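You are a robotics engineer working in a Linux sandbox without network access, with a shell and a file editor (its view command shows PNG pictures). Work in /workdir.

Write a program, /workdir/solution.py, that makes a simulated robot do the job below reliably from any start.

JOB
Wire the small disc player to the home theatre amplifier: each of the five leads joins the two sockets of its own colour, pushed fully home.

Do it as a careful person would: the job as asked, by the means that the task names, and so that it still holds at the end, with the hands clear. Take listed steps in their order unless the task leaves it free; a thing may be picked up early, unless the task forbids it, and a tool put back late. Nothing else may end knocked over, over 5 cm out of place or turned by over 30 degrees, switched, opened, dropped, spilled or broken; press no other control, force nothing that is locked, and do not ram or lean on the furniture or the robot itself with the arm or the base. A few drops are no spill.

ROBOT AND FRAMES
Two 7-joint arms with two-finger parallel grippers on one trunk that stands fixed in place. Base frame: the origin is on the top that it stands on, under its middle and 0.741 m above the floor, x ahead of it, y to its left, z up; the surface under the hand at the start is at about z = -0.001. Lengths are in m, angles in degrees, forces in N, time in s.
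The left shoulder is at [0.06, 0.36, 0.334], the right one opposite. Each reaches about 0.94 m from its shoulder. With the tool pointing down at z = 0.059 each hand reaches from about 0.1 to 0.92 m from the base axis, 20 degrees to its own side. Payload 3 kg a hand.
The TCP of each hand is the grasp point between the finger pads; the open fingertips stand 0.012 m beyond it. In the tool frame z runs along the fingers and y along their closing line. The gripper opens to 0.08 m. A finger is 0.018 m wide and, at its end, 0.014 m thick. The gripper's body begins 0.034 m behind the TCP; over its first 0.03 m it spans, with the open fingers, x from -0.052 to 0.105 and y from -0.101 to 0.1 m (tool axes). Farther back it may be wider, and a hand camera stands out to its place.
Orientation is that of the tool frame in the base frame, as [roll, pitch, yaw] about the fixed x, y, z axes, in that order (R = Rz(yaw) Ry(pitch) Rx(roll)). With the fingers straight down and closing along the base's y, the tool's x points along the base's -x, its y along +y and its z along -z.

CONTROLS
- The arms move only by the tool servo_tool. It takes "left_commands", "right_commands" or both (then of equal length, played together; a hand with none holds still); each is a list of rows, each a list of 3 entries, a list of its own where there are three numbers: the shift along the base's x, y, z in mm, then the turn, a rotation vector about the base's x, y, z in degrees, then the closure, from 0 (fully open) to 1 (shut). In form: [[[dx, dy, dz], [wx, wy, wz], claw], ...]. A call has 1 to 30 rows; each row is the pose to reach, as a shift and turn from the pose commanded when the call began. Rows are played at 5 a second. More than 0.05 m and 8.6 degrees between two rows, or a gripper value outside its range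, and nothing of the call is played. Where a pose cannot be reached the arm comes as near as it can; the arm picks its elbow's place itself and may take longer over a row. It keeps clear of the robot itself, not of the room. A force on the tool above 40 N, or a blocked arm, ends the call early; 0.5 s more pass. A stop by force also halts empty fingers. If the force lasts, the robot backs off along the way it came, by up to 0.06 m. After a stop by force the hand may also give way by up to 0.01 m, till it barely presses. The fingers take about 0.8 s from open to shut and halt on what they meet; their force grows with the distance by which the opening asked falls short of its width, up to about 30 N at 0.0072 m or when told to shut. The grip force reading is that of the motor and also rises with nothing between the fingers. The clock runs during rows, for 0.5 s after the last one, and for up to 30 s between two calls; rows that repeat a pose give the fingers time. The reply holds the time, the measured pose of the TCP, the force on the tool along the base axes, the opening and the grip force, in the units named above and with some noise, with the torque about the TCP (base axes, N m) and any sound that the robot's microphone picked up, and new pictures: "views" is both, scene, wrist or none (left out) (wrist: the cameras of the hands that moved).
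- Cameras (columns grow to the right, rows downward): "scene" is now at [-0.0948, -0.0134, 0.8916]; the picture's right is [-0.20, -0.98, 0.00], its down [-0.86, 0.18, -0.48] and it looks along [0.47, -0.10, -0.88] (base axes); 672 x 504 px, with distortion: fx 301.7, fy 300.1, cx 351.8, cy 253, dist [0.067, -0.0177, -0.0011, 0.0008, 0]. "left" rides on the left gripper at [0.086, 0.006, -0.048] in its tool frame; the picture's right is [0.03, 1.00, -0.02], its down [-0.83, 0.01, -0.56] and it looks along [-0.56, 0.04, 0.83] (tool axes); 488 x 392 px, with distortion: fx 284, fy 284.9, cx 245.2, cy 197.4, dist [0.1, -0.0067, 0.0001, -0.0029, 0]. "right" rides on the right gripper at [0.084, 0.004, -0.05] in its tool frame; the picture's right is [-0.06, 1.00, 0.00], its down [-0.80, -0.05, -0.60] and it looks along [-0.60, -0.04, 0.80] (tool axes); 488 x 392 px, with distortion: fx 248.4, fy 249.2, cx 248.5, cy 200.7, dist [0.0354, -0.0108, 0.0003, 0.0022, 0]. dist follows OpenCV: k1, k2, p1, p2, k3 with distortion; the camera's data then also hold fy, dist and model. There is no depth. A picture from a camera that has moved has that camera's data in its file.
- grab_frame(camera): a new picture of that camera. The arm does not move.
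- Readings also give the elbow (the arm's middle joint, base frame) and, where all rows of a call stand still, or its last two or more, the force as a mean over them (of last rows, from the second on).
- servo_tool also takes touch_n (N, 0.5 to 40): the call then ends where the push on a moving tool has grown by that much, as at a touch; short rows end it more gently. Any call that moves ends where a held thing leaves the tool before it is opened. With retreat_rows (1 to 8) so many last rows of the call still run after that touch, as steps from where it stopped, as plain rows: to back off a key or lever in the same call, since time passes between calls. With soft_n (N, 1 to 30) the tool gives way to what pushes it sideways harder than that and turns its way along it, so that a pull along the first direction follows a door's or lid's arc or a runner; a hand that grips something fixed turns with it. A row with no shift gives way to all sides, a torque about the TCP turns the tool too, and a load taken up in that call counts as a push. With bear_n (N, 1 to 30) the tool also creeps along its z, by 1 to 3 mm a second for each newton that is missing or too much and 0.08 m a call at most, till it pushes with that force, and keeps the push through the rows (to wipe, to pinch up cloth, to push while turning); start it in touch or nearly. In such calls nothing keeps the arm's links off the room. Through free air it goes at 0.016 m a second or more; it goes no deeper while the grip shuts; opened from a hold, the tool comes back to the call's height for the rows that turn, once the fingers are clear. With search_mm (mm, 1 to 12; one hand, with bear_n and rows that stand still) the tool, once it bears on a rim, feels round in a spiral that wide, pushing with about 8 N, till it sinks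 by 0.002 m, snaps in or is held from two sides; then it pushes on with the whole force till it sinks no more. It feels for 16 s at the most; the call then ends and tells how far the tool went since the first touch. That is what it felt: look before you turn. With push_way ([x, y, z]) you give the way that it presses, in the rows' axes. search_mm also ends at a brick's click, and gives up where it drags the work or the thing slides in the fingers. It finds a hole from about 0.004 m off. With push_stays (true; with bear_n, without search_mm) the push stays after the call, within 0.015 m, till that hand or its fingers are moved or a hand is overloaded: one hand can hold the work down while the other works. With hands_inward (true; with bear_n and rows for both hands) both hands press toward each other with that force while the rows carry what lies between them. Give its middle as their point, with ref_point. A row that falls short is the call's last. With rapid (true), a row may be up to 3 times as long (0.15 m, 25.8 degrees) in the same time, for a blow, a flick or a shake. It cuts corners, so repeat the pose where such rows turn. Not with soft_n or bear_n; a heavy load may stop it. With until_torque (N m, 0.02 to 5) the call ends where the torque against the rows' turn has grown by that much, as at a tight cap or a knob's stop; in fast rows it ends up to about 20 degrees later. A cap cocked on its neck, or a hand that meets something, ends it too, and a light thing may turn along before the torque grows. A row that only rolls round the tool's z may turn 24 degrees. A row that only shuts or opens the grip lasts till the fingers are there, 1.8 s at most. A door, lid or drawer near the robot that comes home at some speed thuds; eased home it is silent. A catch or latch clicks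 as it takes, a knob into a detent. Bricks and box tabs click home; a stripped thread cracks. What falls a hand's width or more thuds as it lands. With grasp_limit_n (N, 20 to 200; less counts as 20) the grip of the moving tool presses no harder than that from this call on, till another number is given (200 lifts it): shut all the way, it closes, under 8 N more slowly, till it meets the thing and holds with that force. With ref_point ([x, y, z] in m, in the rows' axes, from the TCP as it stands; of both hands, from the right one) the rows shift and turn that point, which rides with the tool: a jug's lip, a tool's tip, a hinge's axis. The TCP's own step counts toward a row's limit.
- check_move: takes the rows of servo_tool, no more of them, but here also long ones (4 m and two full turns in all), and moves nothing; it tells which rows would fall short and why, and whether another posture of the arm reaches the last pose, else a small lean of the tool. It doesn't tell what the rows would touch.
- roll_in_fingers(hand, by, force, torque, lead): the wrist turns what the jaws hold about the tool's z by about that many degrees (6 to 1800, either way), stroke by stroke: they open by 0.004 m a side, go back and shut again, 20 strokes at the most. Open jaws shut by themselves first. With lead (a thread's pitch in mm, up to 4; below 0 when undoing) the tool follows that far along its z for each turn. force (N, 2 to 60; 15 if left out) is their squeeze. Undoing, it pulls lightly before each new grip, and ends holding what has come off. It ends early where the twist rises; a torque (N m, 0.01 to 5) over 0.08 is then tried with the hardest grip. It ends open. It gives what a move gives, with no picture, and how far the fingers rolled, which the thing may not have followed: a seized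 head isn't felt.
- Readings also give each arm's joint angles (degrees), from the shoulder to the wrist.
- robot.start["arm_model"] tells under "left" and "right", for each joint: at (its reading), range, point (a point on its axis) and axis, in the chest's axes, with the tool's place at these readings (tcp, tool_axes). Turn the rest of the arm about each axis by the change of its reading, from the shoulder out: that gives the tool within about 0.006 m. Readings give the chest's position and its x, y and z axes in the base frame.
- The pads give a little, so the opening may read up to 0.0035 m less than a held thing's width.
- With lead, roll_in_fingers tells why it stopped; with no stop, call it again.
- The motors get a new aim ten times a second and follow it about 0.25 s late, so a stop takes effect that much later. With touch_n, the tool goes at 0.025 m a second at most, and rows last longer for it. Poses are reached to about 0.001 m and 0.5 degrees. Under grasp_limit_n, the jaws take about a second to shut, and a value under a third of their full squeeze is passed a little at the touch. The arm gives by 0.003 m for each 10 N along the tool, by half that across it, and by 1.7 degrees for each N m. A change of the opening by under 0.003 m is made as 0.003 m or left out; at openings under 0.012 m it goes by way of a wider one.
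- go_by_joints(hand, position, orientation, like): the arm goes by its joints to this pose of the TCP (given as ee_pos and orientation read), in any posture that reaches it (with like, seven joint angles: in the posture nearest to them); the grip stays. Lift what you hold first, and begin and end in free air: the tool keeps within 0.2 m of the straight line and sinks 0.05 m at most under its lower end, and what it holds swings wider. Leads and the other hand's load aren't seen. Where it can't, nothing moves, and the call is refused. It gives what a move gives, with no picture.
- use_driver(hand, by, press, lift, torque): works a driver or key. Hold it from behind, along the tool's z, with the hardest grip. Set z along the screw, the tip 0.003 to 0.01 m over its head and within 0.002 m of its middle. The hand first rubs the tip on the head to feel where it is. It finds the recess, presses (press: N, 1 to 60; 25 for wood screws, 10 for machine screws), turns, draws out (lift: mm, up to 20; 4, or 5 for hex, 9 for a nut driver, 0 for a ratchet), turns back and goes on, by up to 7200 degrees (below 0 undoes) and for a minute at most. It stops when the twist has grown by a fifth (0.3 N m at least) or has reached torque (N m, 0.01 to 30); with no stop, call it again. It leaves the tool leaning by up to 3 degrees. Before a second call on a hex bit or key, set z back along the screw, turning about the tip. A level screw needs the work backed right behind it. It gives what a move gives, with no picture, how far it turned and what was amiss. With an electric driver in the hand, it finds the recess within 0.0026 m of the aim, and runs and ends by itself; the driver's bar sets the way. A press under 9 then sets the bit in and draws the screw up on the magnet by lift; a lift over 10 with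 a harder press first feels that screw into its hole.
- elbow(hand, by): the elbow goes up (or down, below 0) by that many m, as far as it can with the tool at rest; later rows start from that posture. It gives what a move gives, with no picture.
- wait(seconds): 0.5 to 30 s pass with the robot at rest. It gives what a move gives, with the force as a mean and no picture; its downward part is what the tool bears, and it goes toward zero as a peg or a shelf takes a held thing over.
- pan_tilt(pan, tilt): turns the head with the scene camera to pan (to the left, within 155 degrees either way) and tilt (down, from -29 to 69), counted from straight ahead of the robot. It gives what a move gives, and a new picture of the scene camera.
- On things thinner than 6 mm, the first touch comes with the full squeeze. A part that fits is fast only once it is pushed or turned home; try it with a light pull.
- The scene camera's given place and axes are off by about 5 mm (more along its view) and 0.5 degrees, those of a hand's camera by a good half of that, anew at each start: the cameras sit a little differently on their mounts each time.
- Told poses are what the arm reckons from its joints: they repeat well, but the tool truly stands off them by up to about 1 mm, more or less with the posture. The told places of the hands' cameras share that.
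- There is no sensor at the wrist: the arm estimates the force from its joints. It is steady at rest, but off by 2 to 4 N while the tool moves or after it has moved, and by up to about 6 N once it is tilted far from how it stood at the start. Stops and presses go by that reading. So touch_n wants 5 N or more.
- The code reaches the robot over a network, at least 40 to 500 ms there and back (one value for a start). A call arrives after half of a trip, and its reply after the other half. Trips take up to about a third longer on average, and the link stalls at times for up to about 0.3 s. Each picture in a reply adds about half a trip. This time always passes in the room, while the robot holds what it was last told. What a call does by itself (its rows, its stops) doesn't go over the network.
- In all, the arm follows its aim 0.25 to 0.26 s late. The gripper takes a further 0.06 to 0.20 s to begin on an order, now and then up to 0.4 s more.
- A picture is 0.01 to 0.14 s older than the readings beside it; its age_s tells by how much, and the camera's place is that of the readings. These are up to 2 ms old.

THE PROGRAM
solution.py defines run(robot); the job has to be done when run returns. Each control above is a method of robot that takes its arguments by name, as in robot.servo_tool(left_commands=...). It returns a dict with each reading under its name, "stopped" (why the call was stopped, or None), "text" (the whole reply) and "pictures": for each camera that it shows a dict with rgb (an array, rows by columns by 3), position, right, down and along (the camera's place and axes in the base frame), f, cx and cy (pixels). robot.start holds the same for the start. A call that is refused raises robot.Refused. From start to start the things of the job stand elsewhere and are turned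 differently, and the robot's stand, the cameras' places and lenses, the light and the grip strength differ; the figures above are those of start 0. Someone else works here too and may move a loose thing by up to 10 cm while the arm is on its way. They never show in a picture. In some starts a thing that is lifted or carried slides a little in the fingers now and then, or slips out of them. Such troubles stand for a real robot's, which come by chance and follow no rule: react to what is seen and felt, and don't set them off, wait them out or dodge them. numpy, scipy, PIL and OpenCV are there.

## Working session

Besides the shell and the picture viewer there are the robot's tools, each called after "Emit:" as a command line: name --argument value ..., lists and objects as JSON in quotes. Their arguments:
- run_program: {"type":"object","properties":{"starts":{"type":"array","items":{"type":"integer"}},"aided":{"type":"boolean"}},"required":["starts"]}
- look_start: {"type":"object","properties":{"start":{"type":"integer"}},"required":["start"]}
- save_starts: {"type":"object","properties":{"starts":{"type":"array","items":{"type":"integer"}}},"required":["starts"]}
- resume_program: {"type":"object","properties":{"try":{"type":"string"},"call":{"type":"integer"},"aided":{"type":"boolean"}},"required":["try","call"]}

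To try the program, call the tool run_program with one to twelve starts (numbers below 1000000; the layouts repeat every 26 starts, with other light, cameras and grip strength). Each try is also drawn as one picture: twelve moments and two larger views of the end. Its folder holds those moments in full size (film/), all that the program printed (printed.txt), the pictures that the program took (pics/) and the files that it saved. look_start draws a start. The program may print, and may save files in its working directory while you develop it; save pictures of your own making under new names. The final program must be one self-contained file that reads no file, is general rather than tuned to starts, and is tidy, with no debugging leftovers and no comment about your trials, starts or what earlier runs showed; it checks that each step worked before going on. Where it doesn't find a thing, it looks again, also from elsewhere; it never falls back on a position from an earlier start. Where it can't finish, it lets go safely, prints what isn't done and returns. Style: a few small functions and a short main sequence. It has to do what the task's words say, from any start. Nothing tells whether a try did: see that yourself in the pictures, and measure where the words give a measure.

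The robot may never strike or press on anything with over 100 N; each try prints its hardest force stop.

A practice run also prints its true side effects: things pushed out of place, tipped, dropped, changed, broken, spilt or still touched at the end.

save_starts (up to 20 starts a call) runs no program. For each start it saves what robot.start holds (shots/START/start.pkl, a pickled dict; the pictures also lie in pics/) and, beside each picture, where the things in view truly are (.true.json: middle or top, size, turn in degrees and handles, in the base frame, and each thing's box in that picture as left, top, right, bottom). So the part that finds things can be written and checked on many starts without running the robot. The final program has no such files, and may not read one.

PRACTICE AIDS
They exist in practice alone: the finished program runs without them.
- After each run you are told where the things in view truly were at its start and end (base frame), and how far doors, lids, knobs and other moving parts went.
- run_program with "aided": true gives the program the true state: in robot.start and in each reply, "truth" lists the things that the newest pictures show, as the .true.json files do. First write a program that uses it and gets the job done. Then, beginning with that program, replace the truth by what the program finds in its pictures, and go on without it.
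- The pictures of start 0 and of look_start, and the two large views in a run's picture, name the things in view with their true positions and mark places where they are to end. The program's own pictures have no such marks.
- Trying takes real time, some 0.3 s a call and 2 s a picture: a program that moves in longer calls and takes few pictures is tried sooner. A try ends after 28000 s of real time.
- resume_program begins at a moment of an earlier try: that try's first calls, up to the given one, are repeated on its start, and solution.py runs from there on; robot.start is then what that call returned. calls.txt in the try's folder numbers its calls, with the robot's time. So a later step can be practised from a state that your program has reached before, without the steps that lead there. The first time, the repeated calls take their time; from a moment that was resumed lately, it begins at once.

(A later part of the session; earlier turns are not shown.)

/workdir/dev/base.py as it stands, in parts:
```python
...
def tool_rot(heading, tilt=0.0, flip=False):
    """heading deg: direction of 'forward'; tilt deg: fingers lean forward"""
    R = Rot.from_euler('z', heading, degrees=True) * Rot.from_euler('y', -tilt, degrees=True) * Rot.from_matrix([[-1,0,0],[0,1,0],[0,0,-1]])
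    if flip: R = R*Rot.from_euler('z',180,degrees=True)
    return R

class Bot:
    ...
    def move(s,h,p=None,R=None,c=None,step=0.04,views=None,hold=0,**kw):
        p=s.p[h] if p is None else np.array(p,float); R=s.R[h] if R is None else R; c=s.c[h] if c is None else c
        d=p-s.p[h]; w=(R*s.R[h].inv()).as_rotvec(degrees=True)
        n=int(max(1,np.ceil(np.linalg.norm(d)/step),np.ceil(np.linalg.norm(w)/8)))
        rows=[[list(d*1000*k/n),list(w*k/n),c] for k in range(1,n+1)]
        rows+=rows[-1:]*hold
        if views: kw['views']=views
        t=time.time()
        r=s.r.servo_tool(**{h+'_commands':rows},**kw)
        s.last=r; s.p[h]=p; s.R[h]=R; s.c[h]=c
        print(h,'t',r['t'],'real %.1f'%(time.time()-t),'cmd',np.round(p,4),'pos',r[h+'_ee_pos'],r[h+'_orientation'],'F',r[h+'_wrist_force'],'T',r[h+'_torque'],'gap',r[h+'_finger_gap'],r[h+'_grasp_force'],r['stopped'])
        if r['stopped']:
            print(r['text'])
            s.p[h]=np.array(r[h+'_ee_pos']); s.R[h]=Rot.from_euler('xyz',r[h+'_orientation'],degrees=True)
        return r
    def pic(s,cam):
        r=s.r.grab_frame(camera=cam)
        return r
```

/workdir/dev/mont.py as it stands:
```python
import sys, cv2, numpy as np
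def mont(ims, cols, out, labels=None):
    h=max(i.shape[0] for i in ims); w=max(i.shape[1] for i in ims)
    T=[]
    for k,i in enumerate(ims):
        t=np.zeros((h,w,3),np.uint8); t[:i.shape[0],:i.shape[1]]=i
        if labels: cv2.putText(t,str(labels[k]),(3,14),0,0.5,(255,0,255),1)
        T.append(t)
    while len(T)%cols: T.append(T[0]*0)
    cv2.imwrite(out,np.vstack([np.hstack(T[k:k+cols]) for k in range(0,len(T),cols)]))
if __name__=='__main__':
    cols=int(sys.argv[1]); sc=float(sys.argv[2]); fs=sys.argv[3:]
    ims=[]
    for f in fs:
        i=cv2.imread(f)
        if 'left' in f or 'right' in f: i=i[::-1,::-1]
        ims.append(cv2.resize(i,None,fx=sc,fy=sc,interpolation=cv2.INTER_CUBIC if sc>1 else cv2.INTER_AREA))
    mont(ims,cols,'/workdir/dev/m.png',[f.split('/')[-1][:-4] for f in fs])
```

View /workdir/dev/m.png

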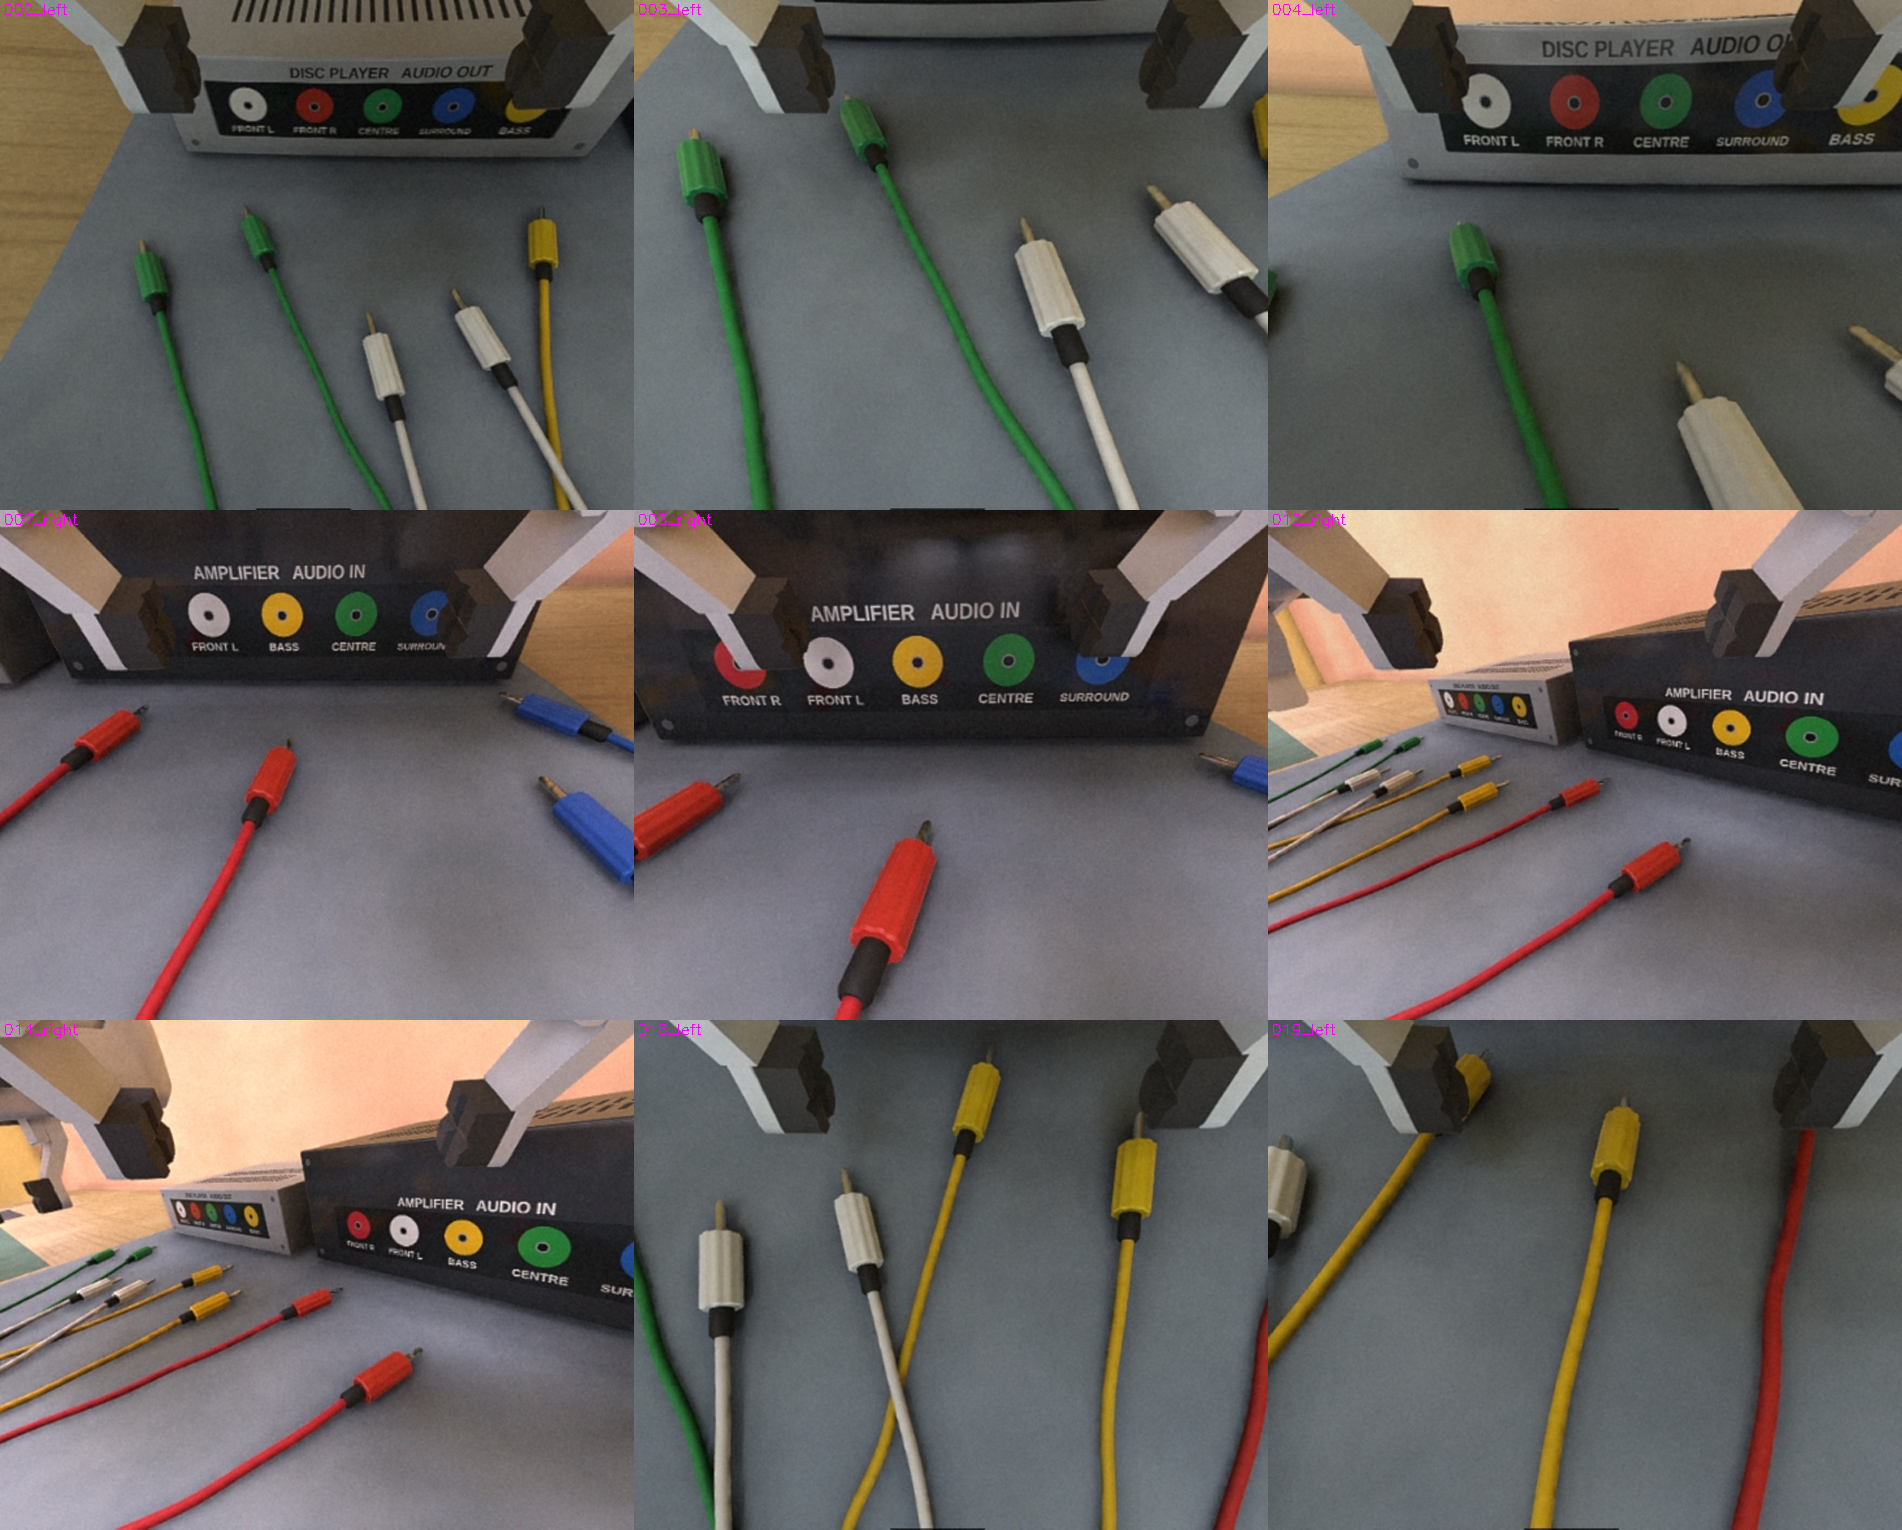

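```bash
cd /workdir && cat > dev/cam.py <<'EOF'
import numpy as np, cv2, json
class Cam:
    def __init__(s,d,rgb=None):
        s.p=np.array(d['position'],float); s.R=np.array([d['right'],d['down'],d['along']],float).T
        s.K=np.array([[d['f'],0,d['cx']],[0,d.get('fy',d['f']),d['cy']],[0,0,1.]]); s.D=np.array(d.get('dist',np.zeros(5)),float)
        s.rgb=d['rgb'] if rgb is None else rgb
    def proj(s,P):
        P=np.atleast_2d(P); Q=(P-s.p)@s.R
        return cv2.projectPoints(Q,np.zeros(3),np.zeros(3),s.K,s.D)[0][:,0]
    def ray(s,uv):
        uv=np.array(uv,float).reshape(-1,1,2)
        n=cv2.undistortPointsIter(uv,s.K,s.D,None,None,(3,40,1e-9))[:,0]
        r=np.c_[n,np.ones(len(n))]@s.R.T
        return r/np.linalg.norm(r,axis=1,keepdims=True)
    def atz(s,uv,z):
        r=s.ray(uv); return s.p+r*((z-s.p[2])/r[:,2])[:,None]
def load(f):
    return Cam(json.load(open(f+'.json')),cv2.imread(f+'.png')[:,:,::-1].copy())
def ortho(c,o,ex,ey,w,h,res):
    u,v=np.meshgrid((np.arange(w)-w/2)*res,(np.arange(h)-h/2)*res)
    P=np.array(o)+u[...,None]*np.array(ex)+v[...,None]*np.array(ey)
    m=c.proj(P.reshape(-1,3)).reshape(h,w,2).astype(np.float32)
    return cv2.remap(c.rgb,m[...,0],m[...,1],cv2.INTER_CUBIC)
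EOF
cat > dev/t1.py <<'EOF'
from cam import *
from mont import mont
d='/workdir/runs/003_start0/pics/'
ims=[]
def g(im,gm=0.6): return (255*(im/255.)**gm).astype(np.uint8)
def grid(im,n):
    im=im.copy(); h,w=im.shape[:2]
    im[h//2%n::n,::4]=(255,255,0); im[::4,w//2%n::n]=(255,255,0); return im
c=load(d+'018_left')
a=np.radians(-9); ims.append(grid(ortho(c,[0.398,-0.037,0.0043],[np.cos(a),np.sin(a),0],[np.sin(a),-np.cos(a),0],700,300,1e-4),100))
a=np.radians(11); ims.append(grid(ortho(c,[0.364,0.101,0.0043],[np.cos(a),np.sin(a),0],[np.sin(a),-np.cos(a),0],700,300,1e-4),100))
c=load(d+'007_right'); a=np.radians(-5); n=np.array([np.cos(a),np.sin(a),0]); t=np.array([np.sin(a),-np.cos(a),0])
ims.append(grid(ortho(c,np.array([0.573,-0.189,0.039])-n*0.0895,t,[0,0,-1],700,300,4e-4),25))
c=load(d+'002_left'); a=np.radians(-2); n=np.array([np.cos(a),np.sin(a),0]); t=np.array([np.sin(a),-np.cos(a),0])
ims.append(grid(ortho(c,np.array([0.584,0.094,0.039])-n*0.0895,t,[0,0,-1],700,300,4e-4),25))
c=load(d+'012_right'); i=c.rgb[::-1,::-1]
ims.append(g(cv2.resize(i[40:130,50:190],None,fx=5,fy=5,interpolation=cv2.INTER_CUBIC)))
ims.append(g(cv2.resize(i[35:125,300:440],None,fx=5,fy=5,interpolation=cv2.INTER_CUBIC)))
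mont([i[:,:,::-1] for i in ims],2,'m.png')
EOF
cd dev; python3 t1.py
```

```text
(no output)
```

View /workdir/dev/m.png

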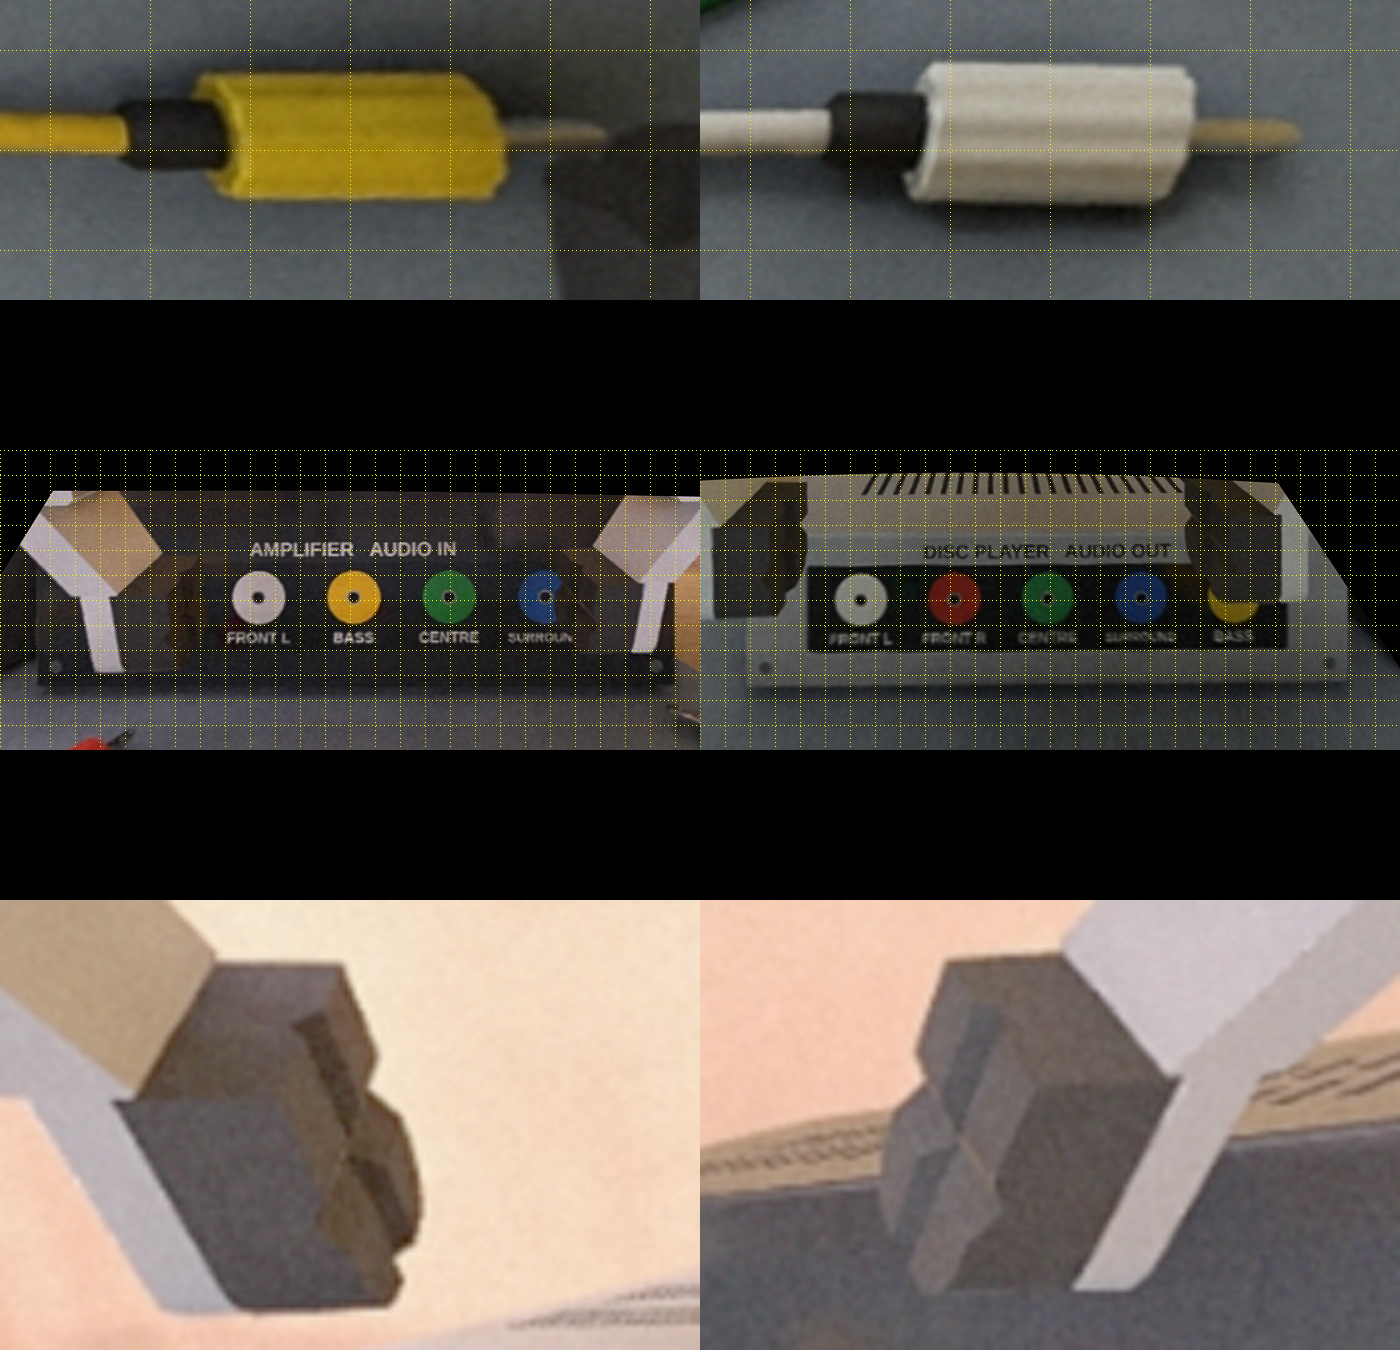

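```bash
cd /workdir && sed -i "s/        if r\['stopped'\]:/        if r['stopped'] or np.linalg.norm(p-r[h+'_ee_pos'])>0.01: print('   >>',[l for l in r['text'].split('\\\\n') if not l.startswith(('left_','right_','chest','head','t:'))])\n        print('      q',r[h+'_joint angles'],r[h+'_elbow'],[ (k,r[k]) for k in r if not k.startswith(('left','right','chest','head','t','pictures','stopped'))])\n        if r['stopped']:/; /^            print(r\['text'\])/d" dev/base.py
cat dev/base.py > solution.py; cat >> solution.py <<'EOF'
def hv(a): return np.array([np.cos(np.radians(a)),np.sin(np.radians(a)),0])
def run(robot):
    b=Bot(robot)
    Z=np.array([0,0,1.])
    b.move('right',[0.42,-0.30,0.12],tool_rot(70,30))
    g=np.array([0.398,-0.037+0.001,0.0135])-hv(-9)*0.007
    b.move('left',g+Z*0.08,tool_rot(-9,10),c=0.65,views='wrist')
    b.move('left',g+Z*0.012,views='wrist')
    b.pic('right')
    b.move('left',g-Z*0.01,touch_n=6,step=0.002,views='wrist')
    b.move('left',b.p['left']+Z*0.001)
    b.move('left',c=1.0,views='wrist')
    b.move('left',b.p['left']+Z*0.04,views='wrist')
    b.pic('right')
    n=hv(-2); t=hv(-92)
    s=np.array([0.584,0.094,0.039])-n*0.0895+t*0.0736
    b.move('left',s-n*0.06+Z*0.009,tool_rot(-2,10),views='wrist')
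    b.move('right',[0.45,-0.17,0.10],tool_rot(80,30),views='wrist')
    b.move('left',s-n*0.036+Z*0.009,tool_rot(-2,10),views='wrist')
    b.pic('right')
    for k in range(1,12):
        r=b.move('left',s-n*(0.036-0.002*k)+Z*0.009,hold=2)
        if r['left_wrist_force'][0]<-12: break
    b.pic('right');b.pic('left')
EOF
```

```text
(no output)
```

Emit:
run_program --starts '[0]' --aided true

```text
start 0: the program ran to its end; ended at 29 s after 24 calls; force stops 1, the hardest at 60 N; side effects: set amp is still touched; set yellow lead b is still touched; picture: runs/004_start0/film.png
truly, at the start (base frame, m): green signal lead middle [0.305, 0.131, 0.002]; green signal plug middle [0.406, 0.216, 0.004], turned 117.0 degrees; green signal plug middle [0.432, 0.165, 0.004], turned 115.0 degrees; white signal lead middle [0.247, 0.046, 0.002]; white signal plug middle [0.364, 0.101, 0.004], turned 101.0 degrees; white signal plug middle [0.378, 0.057, 0.005], turned 107.0 degrees; yellow signal lead middle [0.289, 0.02, 0.002]; yellow signal plug middle [0.429, 0.016, 0.004], turned 76.0 degrees; yellow signal plug middle [0.398, -0.037, 0.004], turned 81.0 degrees; red signal lead middle [0.298, -0.092, 0.001]; red signal plug middle [0.434, -0.104, 0.004], turned 72.0 degrees; red signal plug middle [0.4, -0.177, 0.004], turned 74.0 degrees; blue signal lead middle [0.294, -0.355, 0.001]; blue signal plug middle [0.368, -0.275, 0.004], turned 95.0 degrees; blue signal plug middle [0.434, -0.303, 0.004], turned 120.0 degrees; home theatre amplifier middle [0.573, -0.189, 0.046], turned -95.0 degrees
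truly, at the end (base frame, m): green signal lead middle [0.305, 0.131, 0.002]; green signal plug middle [0.406, 0.216, 0.004], turned 117.0 degrees; green signal plug middle [0.432, 0.165, 0.004], turned 115.0 degrees; white signal lead middle [0.247, 0.046, 0.002]; white signal plug middle [0.364, 0.101, 0.005], turned 101.0 degrees; white signal plug middle [0.378, 0.057, 0.005], turned 107.0 degrees; yellow signal lead middle [0.329, 0.019, 0.011]; yellow signal plug middle [0.429, 0.016, 0.004], turned 76.0 degrees; yellow signal plug middle [0.476, 0.022, 0.038], turned 87.0 degrees; red signal lead middle [0.298, -0.092, 0.001]; red signal plug middle [0.434, -0.104, 0.004], turned 72.0 degrees; red signal plug middle [0.4, -0.177, 0.004], turned 74.0 degrees; blue signal lead middle [0.294, -0.355, 0.001]; blue signal plug middle [0.368, -0.275, 0.004], turned 95.0 degrees; blue signal plug middle [0.434, -0.303, 0.004], turned 120.0 degrees; small disc player middle [0.585, 0.094, 0.032], turned -92.0 degrees
4576, 0.0253, 0.0483] [180.0, 10.4, 177.7] F [-1.7, -1.7, -1.8] T [0.13, -0.22, 0.03] gap 0.0095 29.9 None
      q [30.4, 26.2, 6.2, 134.6, -39.0, 13.5, 71.0] [0.2389, 0.244, 0.5809] [('stops so far', '1, the hardest at 60 N')]
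left t 19.3 real 1.8 cmd [0.46   0.0247 0.048 ] pos [0.4595, 0.0249, 0.0481] [180.0, 10.4, 177.7] F [-1.9, -1.2, -1.9] T [0.1, -0.23, 0.04] gap 0.0095 29.9 None
      q [30.2, 26.4, 6.3, 134.3, -38.8, 13.6, 70.7] [0.24, 0.2449, 0.5811] [('stops so far', '1, the hardest at 60 N')]
left t 20.6 real 1.7 cmd [0.462  0.0246 0.048 ] pos [0.4616, 0.0246, 0.0481] [180.0, 10.4, 177.7] F [-2.5, 0.1, -2.1] T [-0.02, -0.24, -0.02] gap 0.0095 29.4 None
      q [30.0, 26.5, 6.5, 134.0, -38.7, 13.7, 70.4] [0.241, 0.2449, 0.5799] [('stops so far', '1, the hardest at 60 N')]
left t 21.8 real 1.8 cmd [0.464  0.0245 0.048 ] pos [0.4629, 0.0233, 0.0474] [-179.9, 10.3, 177.5] F [-4.6, -1.7, -3.1] T [0.05, -0.23, -0.02] gap 0.0095 30.4 None
      q [29.8, 26.8, 6.7, 133.7, -38.4, 13.9, 70.0] [0.242, 0.245, 0.5789] [('stops so far', '1, the hardest at 60 N')]
left t 23.1 real 2.0 cmd [0.466  0.0245 0.048 ] pos [0.4634, 0.0232, 0.0476] [-179.9, 10.2, 177.3] F [-6.2, -3.5, -4.9] T [0.03, -0.15, -0.09] gap 0.0095 30.1 None
      q [29.5, 26.9, 7.0, 133.6, -38.2, 13.9, 69.5] [0.2429, 0.245, 0.579] [('stops so far', '1, the hardest at 60 N')]
left t 24.4 real 2.3 cmd [0.468  0.0244 0.048 ] pos [0.4651, 0.0229, 0.0476] [-179.9, 10.2, 177.4] F [-6.3, -2.8, -4.2] T [0.07, -0.13, -0.05] gap 0.0095 30.2 None
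      q [29.4, 27.0, 7.1, 133.3, -38.0, 14.1, 69.3] [0.2438, 0.245, 0.5781] [('stops so far', '1, the hardest at 60 N')]
left t 25.7 real 2.4 cmd [0.47   0.0243 0.048 ] pos [0.4669, 0.0227, 0.0476] [-179.9, 10.2, 177.3] F [-6.4, -2.8, -4.2] T [0.05, -0.12, -0.05] gap 0.0095 30.3 None
      q [29.2, 27.2, 7.2, 133.0, -37.9, 14.2, 69.0] [0.2438, 0.245, 0.5781] [('stops so far', '1, the hardest at 60 N')]
left t 27.0 real 2.1 cmd [0.472  0.0243 0.048 ] pos [0.4683, 0.0229, 0.0475] [-180.0, 10.2, 177.3] F [-8.2, -2.9, -2.6] T [0.1, -0.11, -0.04] gap 0.0095 30.1 None
      q [29.0, 27.3, 7.3, 132.8, -37.8, 14.4, 68.8] [0.2451, 0.245, 0.577] [('stops so far', '1, the hardest at 60 N')]
left t 28.3 real 2.1 cmd [0.474  0.0242 0.048 ] pos [0.469, 0.0227, 0.0475] [-180.0, 10.1, 177.3] F [-12.1, -2.1, -1.7] T [0.07, -0.18, -0.05] gap 0.0095 30.1 None
      q [28.9, 27.3, 7.4, 132.7, -37.6, 14.5, 68.6] [0.2461, 0.2451, 0.5769] [('stops so far', '1, the hardest at 60 N')]
```

```bash
cd /workdir/runs/004_start0; head -30 printed.txt | cut -c1-330; cd pics; python3 /workdir/dev/mont.py 4 1 $(ls *.png | grep -v 000_)
```

```text
right t 2.6 real 1.2 cmd [ 0.42 -0.3   0.12] pos [0.42, -0.3003, 0.1199] [-180.0, 30.0, -110.1] F [1.3, -0.7, 1.3] T [-0.09, 0.2, 0.05] gap 0.0799 0.1 None
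      q [46.0, -4.5, -39.5, 161.6, 73.4, 24.9, -132.4] [0.125, -0.3679, 0.6541] []
left t 5.1 real 1.5 cmd [ 0.3911 -0.0349  0.0935] pos [0.3907, -0.0351, 0.0935] [179.9, 9.8, 171.0] F [-0.3, 0.0, -1.7] T [0.03, -0.08, -0.03] gap 0.0277 0.0 None
      q [32.7, 19.1, 15.1, 137.1, -34.0, 19.8, 69.3] [0.199, 0.245, 0.6067] []
left t 6.3 real 0.9 cmd [ 0.3911 -0.0349  0.0255] pos [0.3915, -0.0351, 0.0258] [-180.0, 9.8, 171.0] F [-0.6, 0.7, -2.7] T [-0.16, -0.12, 0.0] gap 0.0277 0.1 None
      q [39.5, 29.6, 6.4, 133.2, -43.9, 12.9, 78.4] [0.2301, 0.2079, 0.568] []
left t 9.0 real 1.4 cmd [ 0.3911 -0.0349  0.0035] pos [0.3917, -0.0348, 0.0123] [-180.0, 9.8, 171.0] F [0.2, -1.5, -0.1] T [0.14, -0.04, -0.1] gap 0.0277 0.0 stopped in row 8 (left hand): the force on the tool changed by as much as was asked; the commanded pose now lies on the row's line, as far along as the tool got
   >> ["left joints allow a turn about the tool's z of: [300.0, -120.0]", "stopped in row 8 (left hand): the force on the tool changed by as much as was asked; the commanded pose now lies on the row's line, as far along as the tool got"]
      q [40.9, 31.7, 4.6, 132.2, -45.3, 11.5, 79.9] [0.2341, 0.2, 0.56] []
left t 10.0 real 0.5 cmd [ 0.3917 -0.0348  0.0133] pos [0.3915, -0.0347, 0.0135] [-180.0, 9.8, 171.0] F [-0.3, -1.1, -1.8] T [0.11, -0.1, -0.13] gap 0.0277 0.1 None
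      q [40.9, 31.6, 4.8, 132.3, -45.2, 11.6, 79.8] [0.2341, 0.201, 0.5599] []
left t 11.2 real 1.4 cmd [ 0.3917 -0.0348  0.0133] pos [0.3916, -0.0346, 0.0134] [-180.0, 9.8, 171.0] F [-0.3, -1.1, -2.0] T [0.09, -0.1, -0.13] gap 0.0099 29.9 None
      q [40.9, 31.6, 4.7, 132.3, -45.2, 11.6, 79.8] [0.2341, 0.201, 0.5599] []
left t 12.2 real 1.9 cmd [ 0.3917 -0.0348  0.0533] pos [0.3914, -0.035, 0.0531] [-180.0, 9.8, 171.0] F [-1.3, -0.3, -2.6] T [0.08, -0.23, -0.02] gap 0.0099 30.1 None
      q [36.7, 25.3, 9.9, 135.0, -40.1, 15.6, 74.7] [0.219, 0.224, 0.5852] []
left t 13.7 real 2.2 cmd [0.432  0.0257 0.048 ] pos [0.4314, 0.0256, 0.0481] [-179.9, 10.4, 177.7] F [0.0, -0.5, -0.9] T [0.1, -0.09, 0.09] gap 0.0099 30.0 None
      q [33.1, 24.3, 5.0, 138.0, -41.2, 12.0, 75.0] [0.2281, 0.2417, 0.5883] []
right t 15.3 real 3.3 cmd [ 0.45 -0.17  0.1 ] pos [0.4415, -0.2163, 0.1077] [-179.9, 29.4, -104.1] F [0.0, -0.3, -0.7] T [-0.03, 0.08, 0.11] gap 0.0799 0.1 stopped in row 4 (right hand): the force on the tool passed its limit at 60 N (the readings are from after the stop); the commanded pose is now the measured one
   >> ["right joints allow a turn about the tool's z of: [250.0, -70.0]", 'stops so far: 1, the hardest at 60 N', 'stopped in row 4 (right hand): the force on the tool passed its limit at 60 N (the readings are from after the stop); the commanded pose is now the measured one']
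      q [51.8, 5.1, -31.8, 153.8, 82.2, 26.7, -132.5] [0.1551, -0.3101, 0.6431] [('stops so far', '1, the hardest at 60 N')]
left t 16.3 real 2.4 cmd [0.456  0.0248 0.048 ] pos [0.4557, 0.0247, 0.0481] [180.0, 10.3, 177.7] F [-2.1, -0.3, -0.9] T [0.0, -0.29, 0.05] gap 0.0095 29.9 None
      q [30.5, 26.1, 6.3, 134.8, -39.0, 13.5, 71.2] [0.2391, 0.2439, 0.5819] [('stops so far', '1, the hardest at 60 N')]
left t 18.0 real 1.8 cmd [0.458  0.0248 0.048 ] pos [0.4576, 0.0253, 0.0483] [180.0, 10.4, 177.7] F [-1.7, -1.7, -1.8] T [0.13, -0.22, 0.03] gap 0.0095 29.9 None
      q [30.4, 26.2, 6.2, 134.6, -39.0, 13.5, 71.0] [0.2389, 0.244, 0.5809] [('stops so far', '1, the hardest at 60 N')]
left t 19.3 real 1.8 cmd [0.46   0.0247 0.048 ] pos [0.4595, 0.0249, 0.0481] [180.0, 10.4, 177.7] F [-1.9, -1.2, -1.9] T [0.1, -0.23, 0.04] gap 0.0095 29.9 None
      q [30.2, 26.4, 6.3, 134.3, -38.8, 13.6, 70.7] [0.24, 0.2449, 0.5811] [('stops so far', '1, the hardest at 60 N')]
left t 20.6 real 1.7 cmd [0.462  0.0246 0.048 ] pos [0.4616, 0.0246, 0.0481] [180.0, 10.4, 177.7] F [-2.5, 0.1, -2.1] T [-0.02, -0.24, -0.02] gap 0.0095 29.4 None
      q [30.0, 26.5, 6.5, 134.0, -38.7, 13.7, 70.4] [0.241, 0.2449, 0.5799] [('stops so far', '1, the hardest at 60 N')]
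left t 21.8 real 1.8 cmd [0.464  0.0245 0.048 ] pos [0.4629, 0.0233, 0.0474] [-179.9, 10.3, 177.5] F [-4.6, -1.7, -3.1] T [0.05, -0.23, -0.02] gap 0.0095 30.4 None
      q [29.8, 26.8, 6.7, 133.7, -38.4, 13.9, 70.0] [0.242, 0.245, 0.5789] [('stops so far', '1, the hardest at 60 N')]
```

View /workdir/dev/m.png

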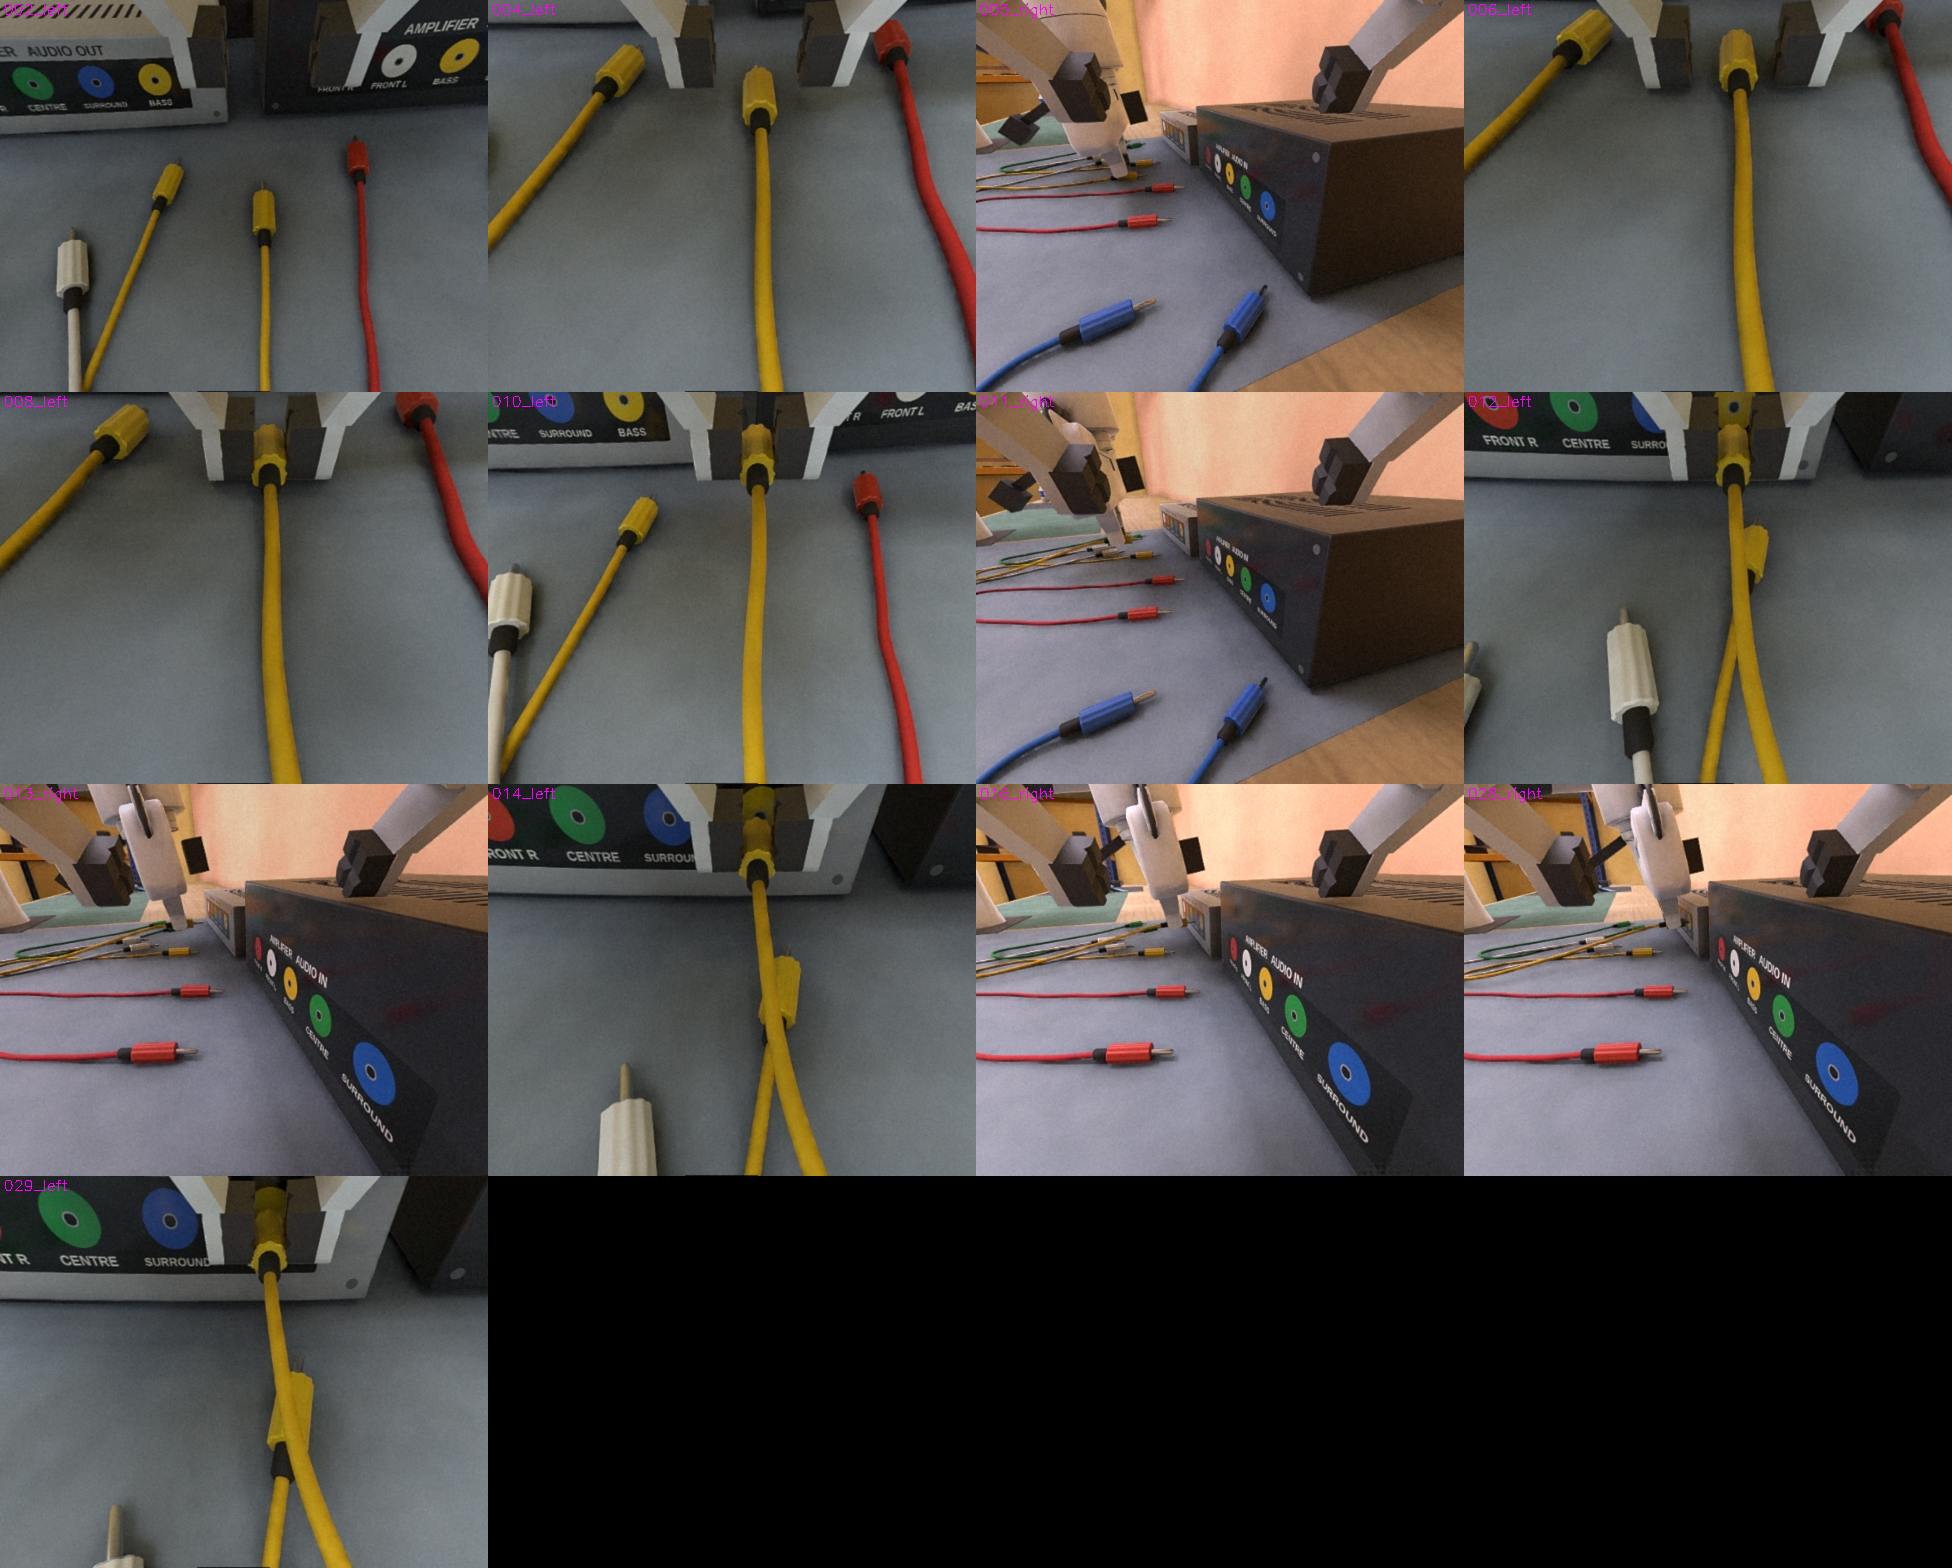

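```bash
cd /workdir/dev; cat > t2.py <<'EOF'
from cam import *
from mont import mont
from scipy.spatial.transform import Rotation as Rot
d='/workdir/runs/004_start0/pics/'
def g(im,gm=0.6): return (255*(im/255.)**gm).astype(np.uint8)
def grid(im,n):
    im=im.copy(); h,w=im.shape[:2]
    im[h//2%n::n,::4]=(255,255,0); im[::4,w//2%n::n]=(255,255,0); im[h//2,::2]=(255,0,0); im[::2,w//2]=(255,0,0); return im
ims=[]
for f,p,o in [('013_right',[0.4314, 0.0256, 0.0481],[-179.9, 10.4, 177.7]),('028_right',[0.469, 0.0227, 0.0475],[-180.0, 10.1, 177.3]),('005_right',[0.3915, -0.0351, 0.0258],[-180.0, 9.8, 171.0])]:
    R=Rot.from_euler('xyz',o,degrees=True).as_matrix(); c=load(d+f)
    ims.append(grid(g(ortho(c,np.array(p)-R[:,2]*0.06+R[:,0]*0.04,-R[:,0],R[:,2],600,600,4e-4)),50))
mont([i[:,:,::-1] for i in ims],3,'m.png')
EOF
python3 t2.py
```

```text
(no output)
```

View /workdir/dev/m.png

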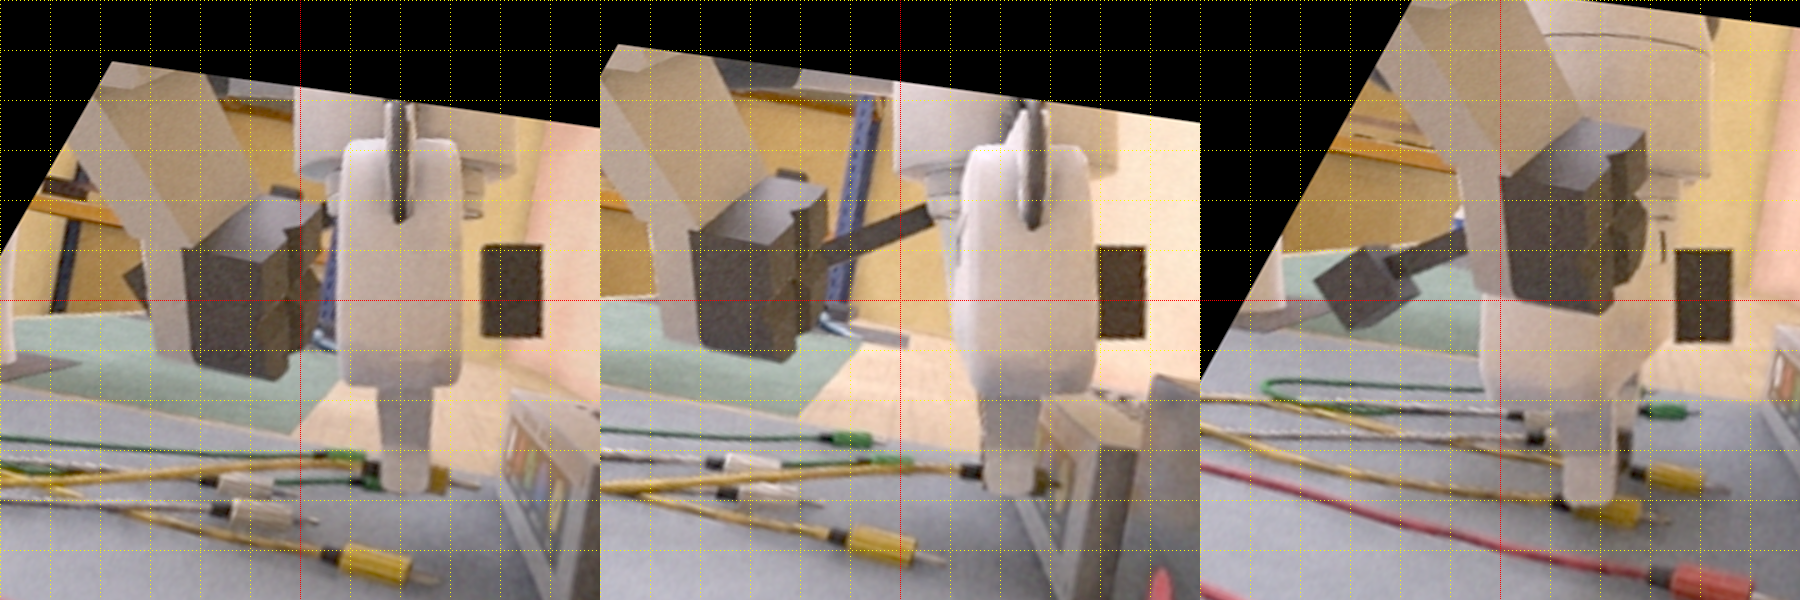

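```bash
cd /workdir && cat dev/base.py > solution.py; cat >> solution.py <<'EOF'
def hv(a): return np.array([np.cos(np.radians(a)),np.sin(np.radians(a)),0])
def tr(r):
    print('      truth',[(x['name'][:6],x['centre'],x.get('yaw'),x.get('tilt')) for x in r['truth'] if 'yellow signal plug' in x['name'] or 'signal' not in x['name']])
def run(robot):
    b=Bot(robot)
    Z=np.array([0,0,1.]); n=hv(-2)
    b.move('right',b.p['right']-n*0.03)
    for k in range(1,10):
        r=b.move('left',b.p['left']+n*0.002,hold=2,views='wrist'); tr(r)
        if r['left_wrist_force'][0]<-30: break
    r=b.move('left',b.p['left']-n*0.005,hold=2,views='wrist'); tr(r)
    for k in range(1,8):
        r=b.move('left',b.p['left']-n*0.002,hold=2,views='wrist'); tr(r)
    r=b.move('left',b.p['left']+n*0.02,step=0.002,touch_n=25,views='wrist'); tr(r)
    r=b.move('left',c=0.75,views='wrist'); tr(r)
    r=b.move('left',b.p['left']+Z*0.05-n*0.01,views='wrist'); tr(r)
    r=b.move('left',b.p['left']+Z*0.05+n*0.06,tool_rot(0,-15),c=0,views='wrist'); tr(r)
    b.pic('right')
    print(robot.check_move(left_commands=[[[0,-300,0],[0,0,0],0],[[0,-600,0],[0,0,0],0]]))
    print(robot.check_move(left_commands=[[[-100,0,0],[0,0,0],0],[[-100,100,0],[0,0,60],0]]))
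EOF
```

```text
(no output)
```

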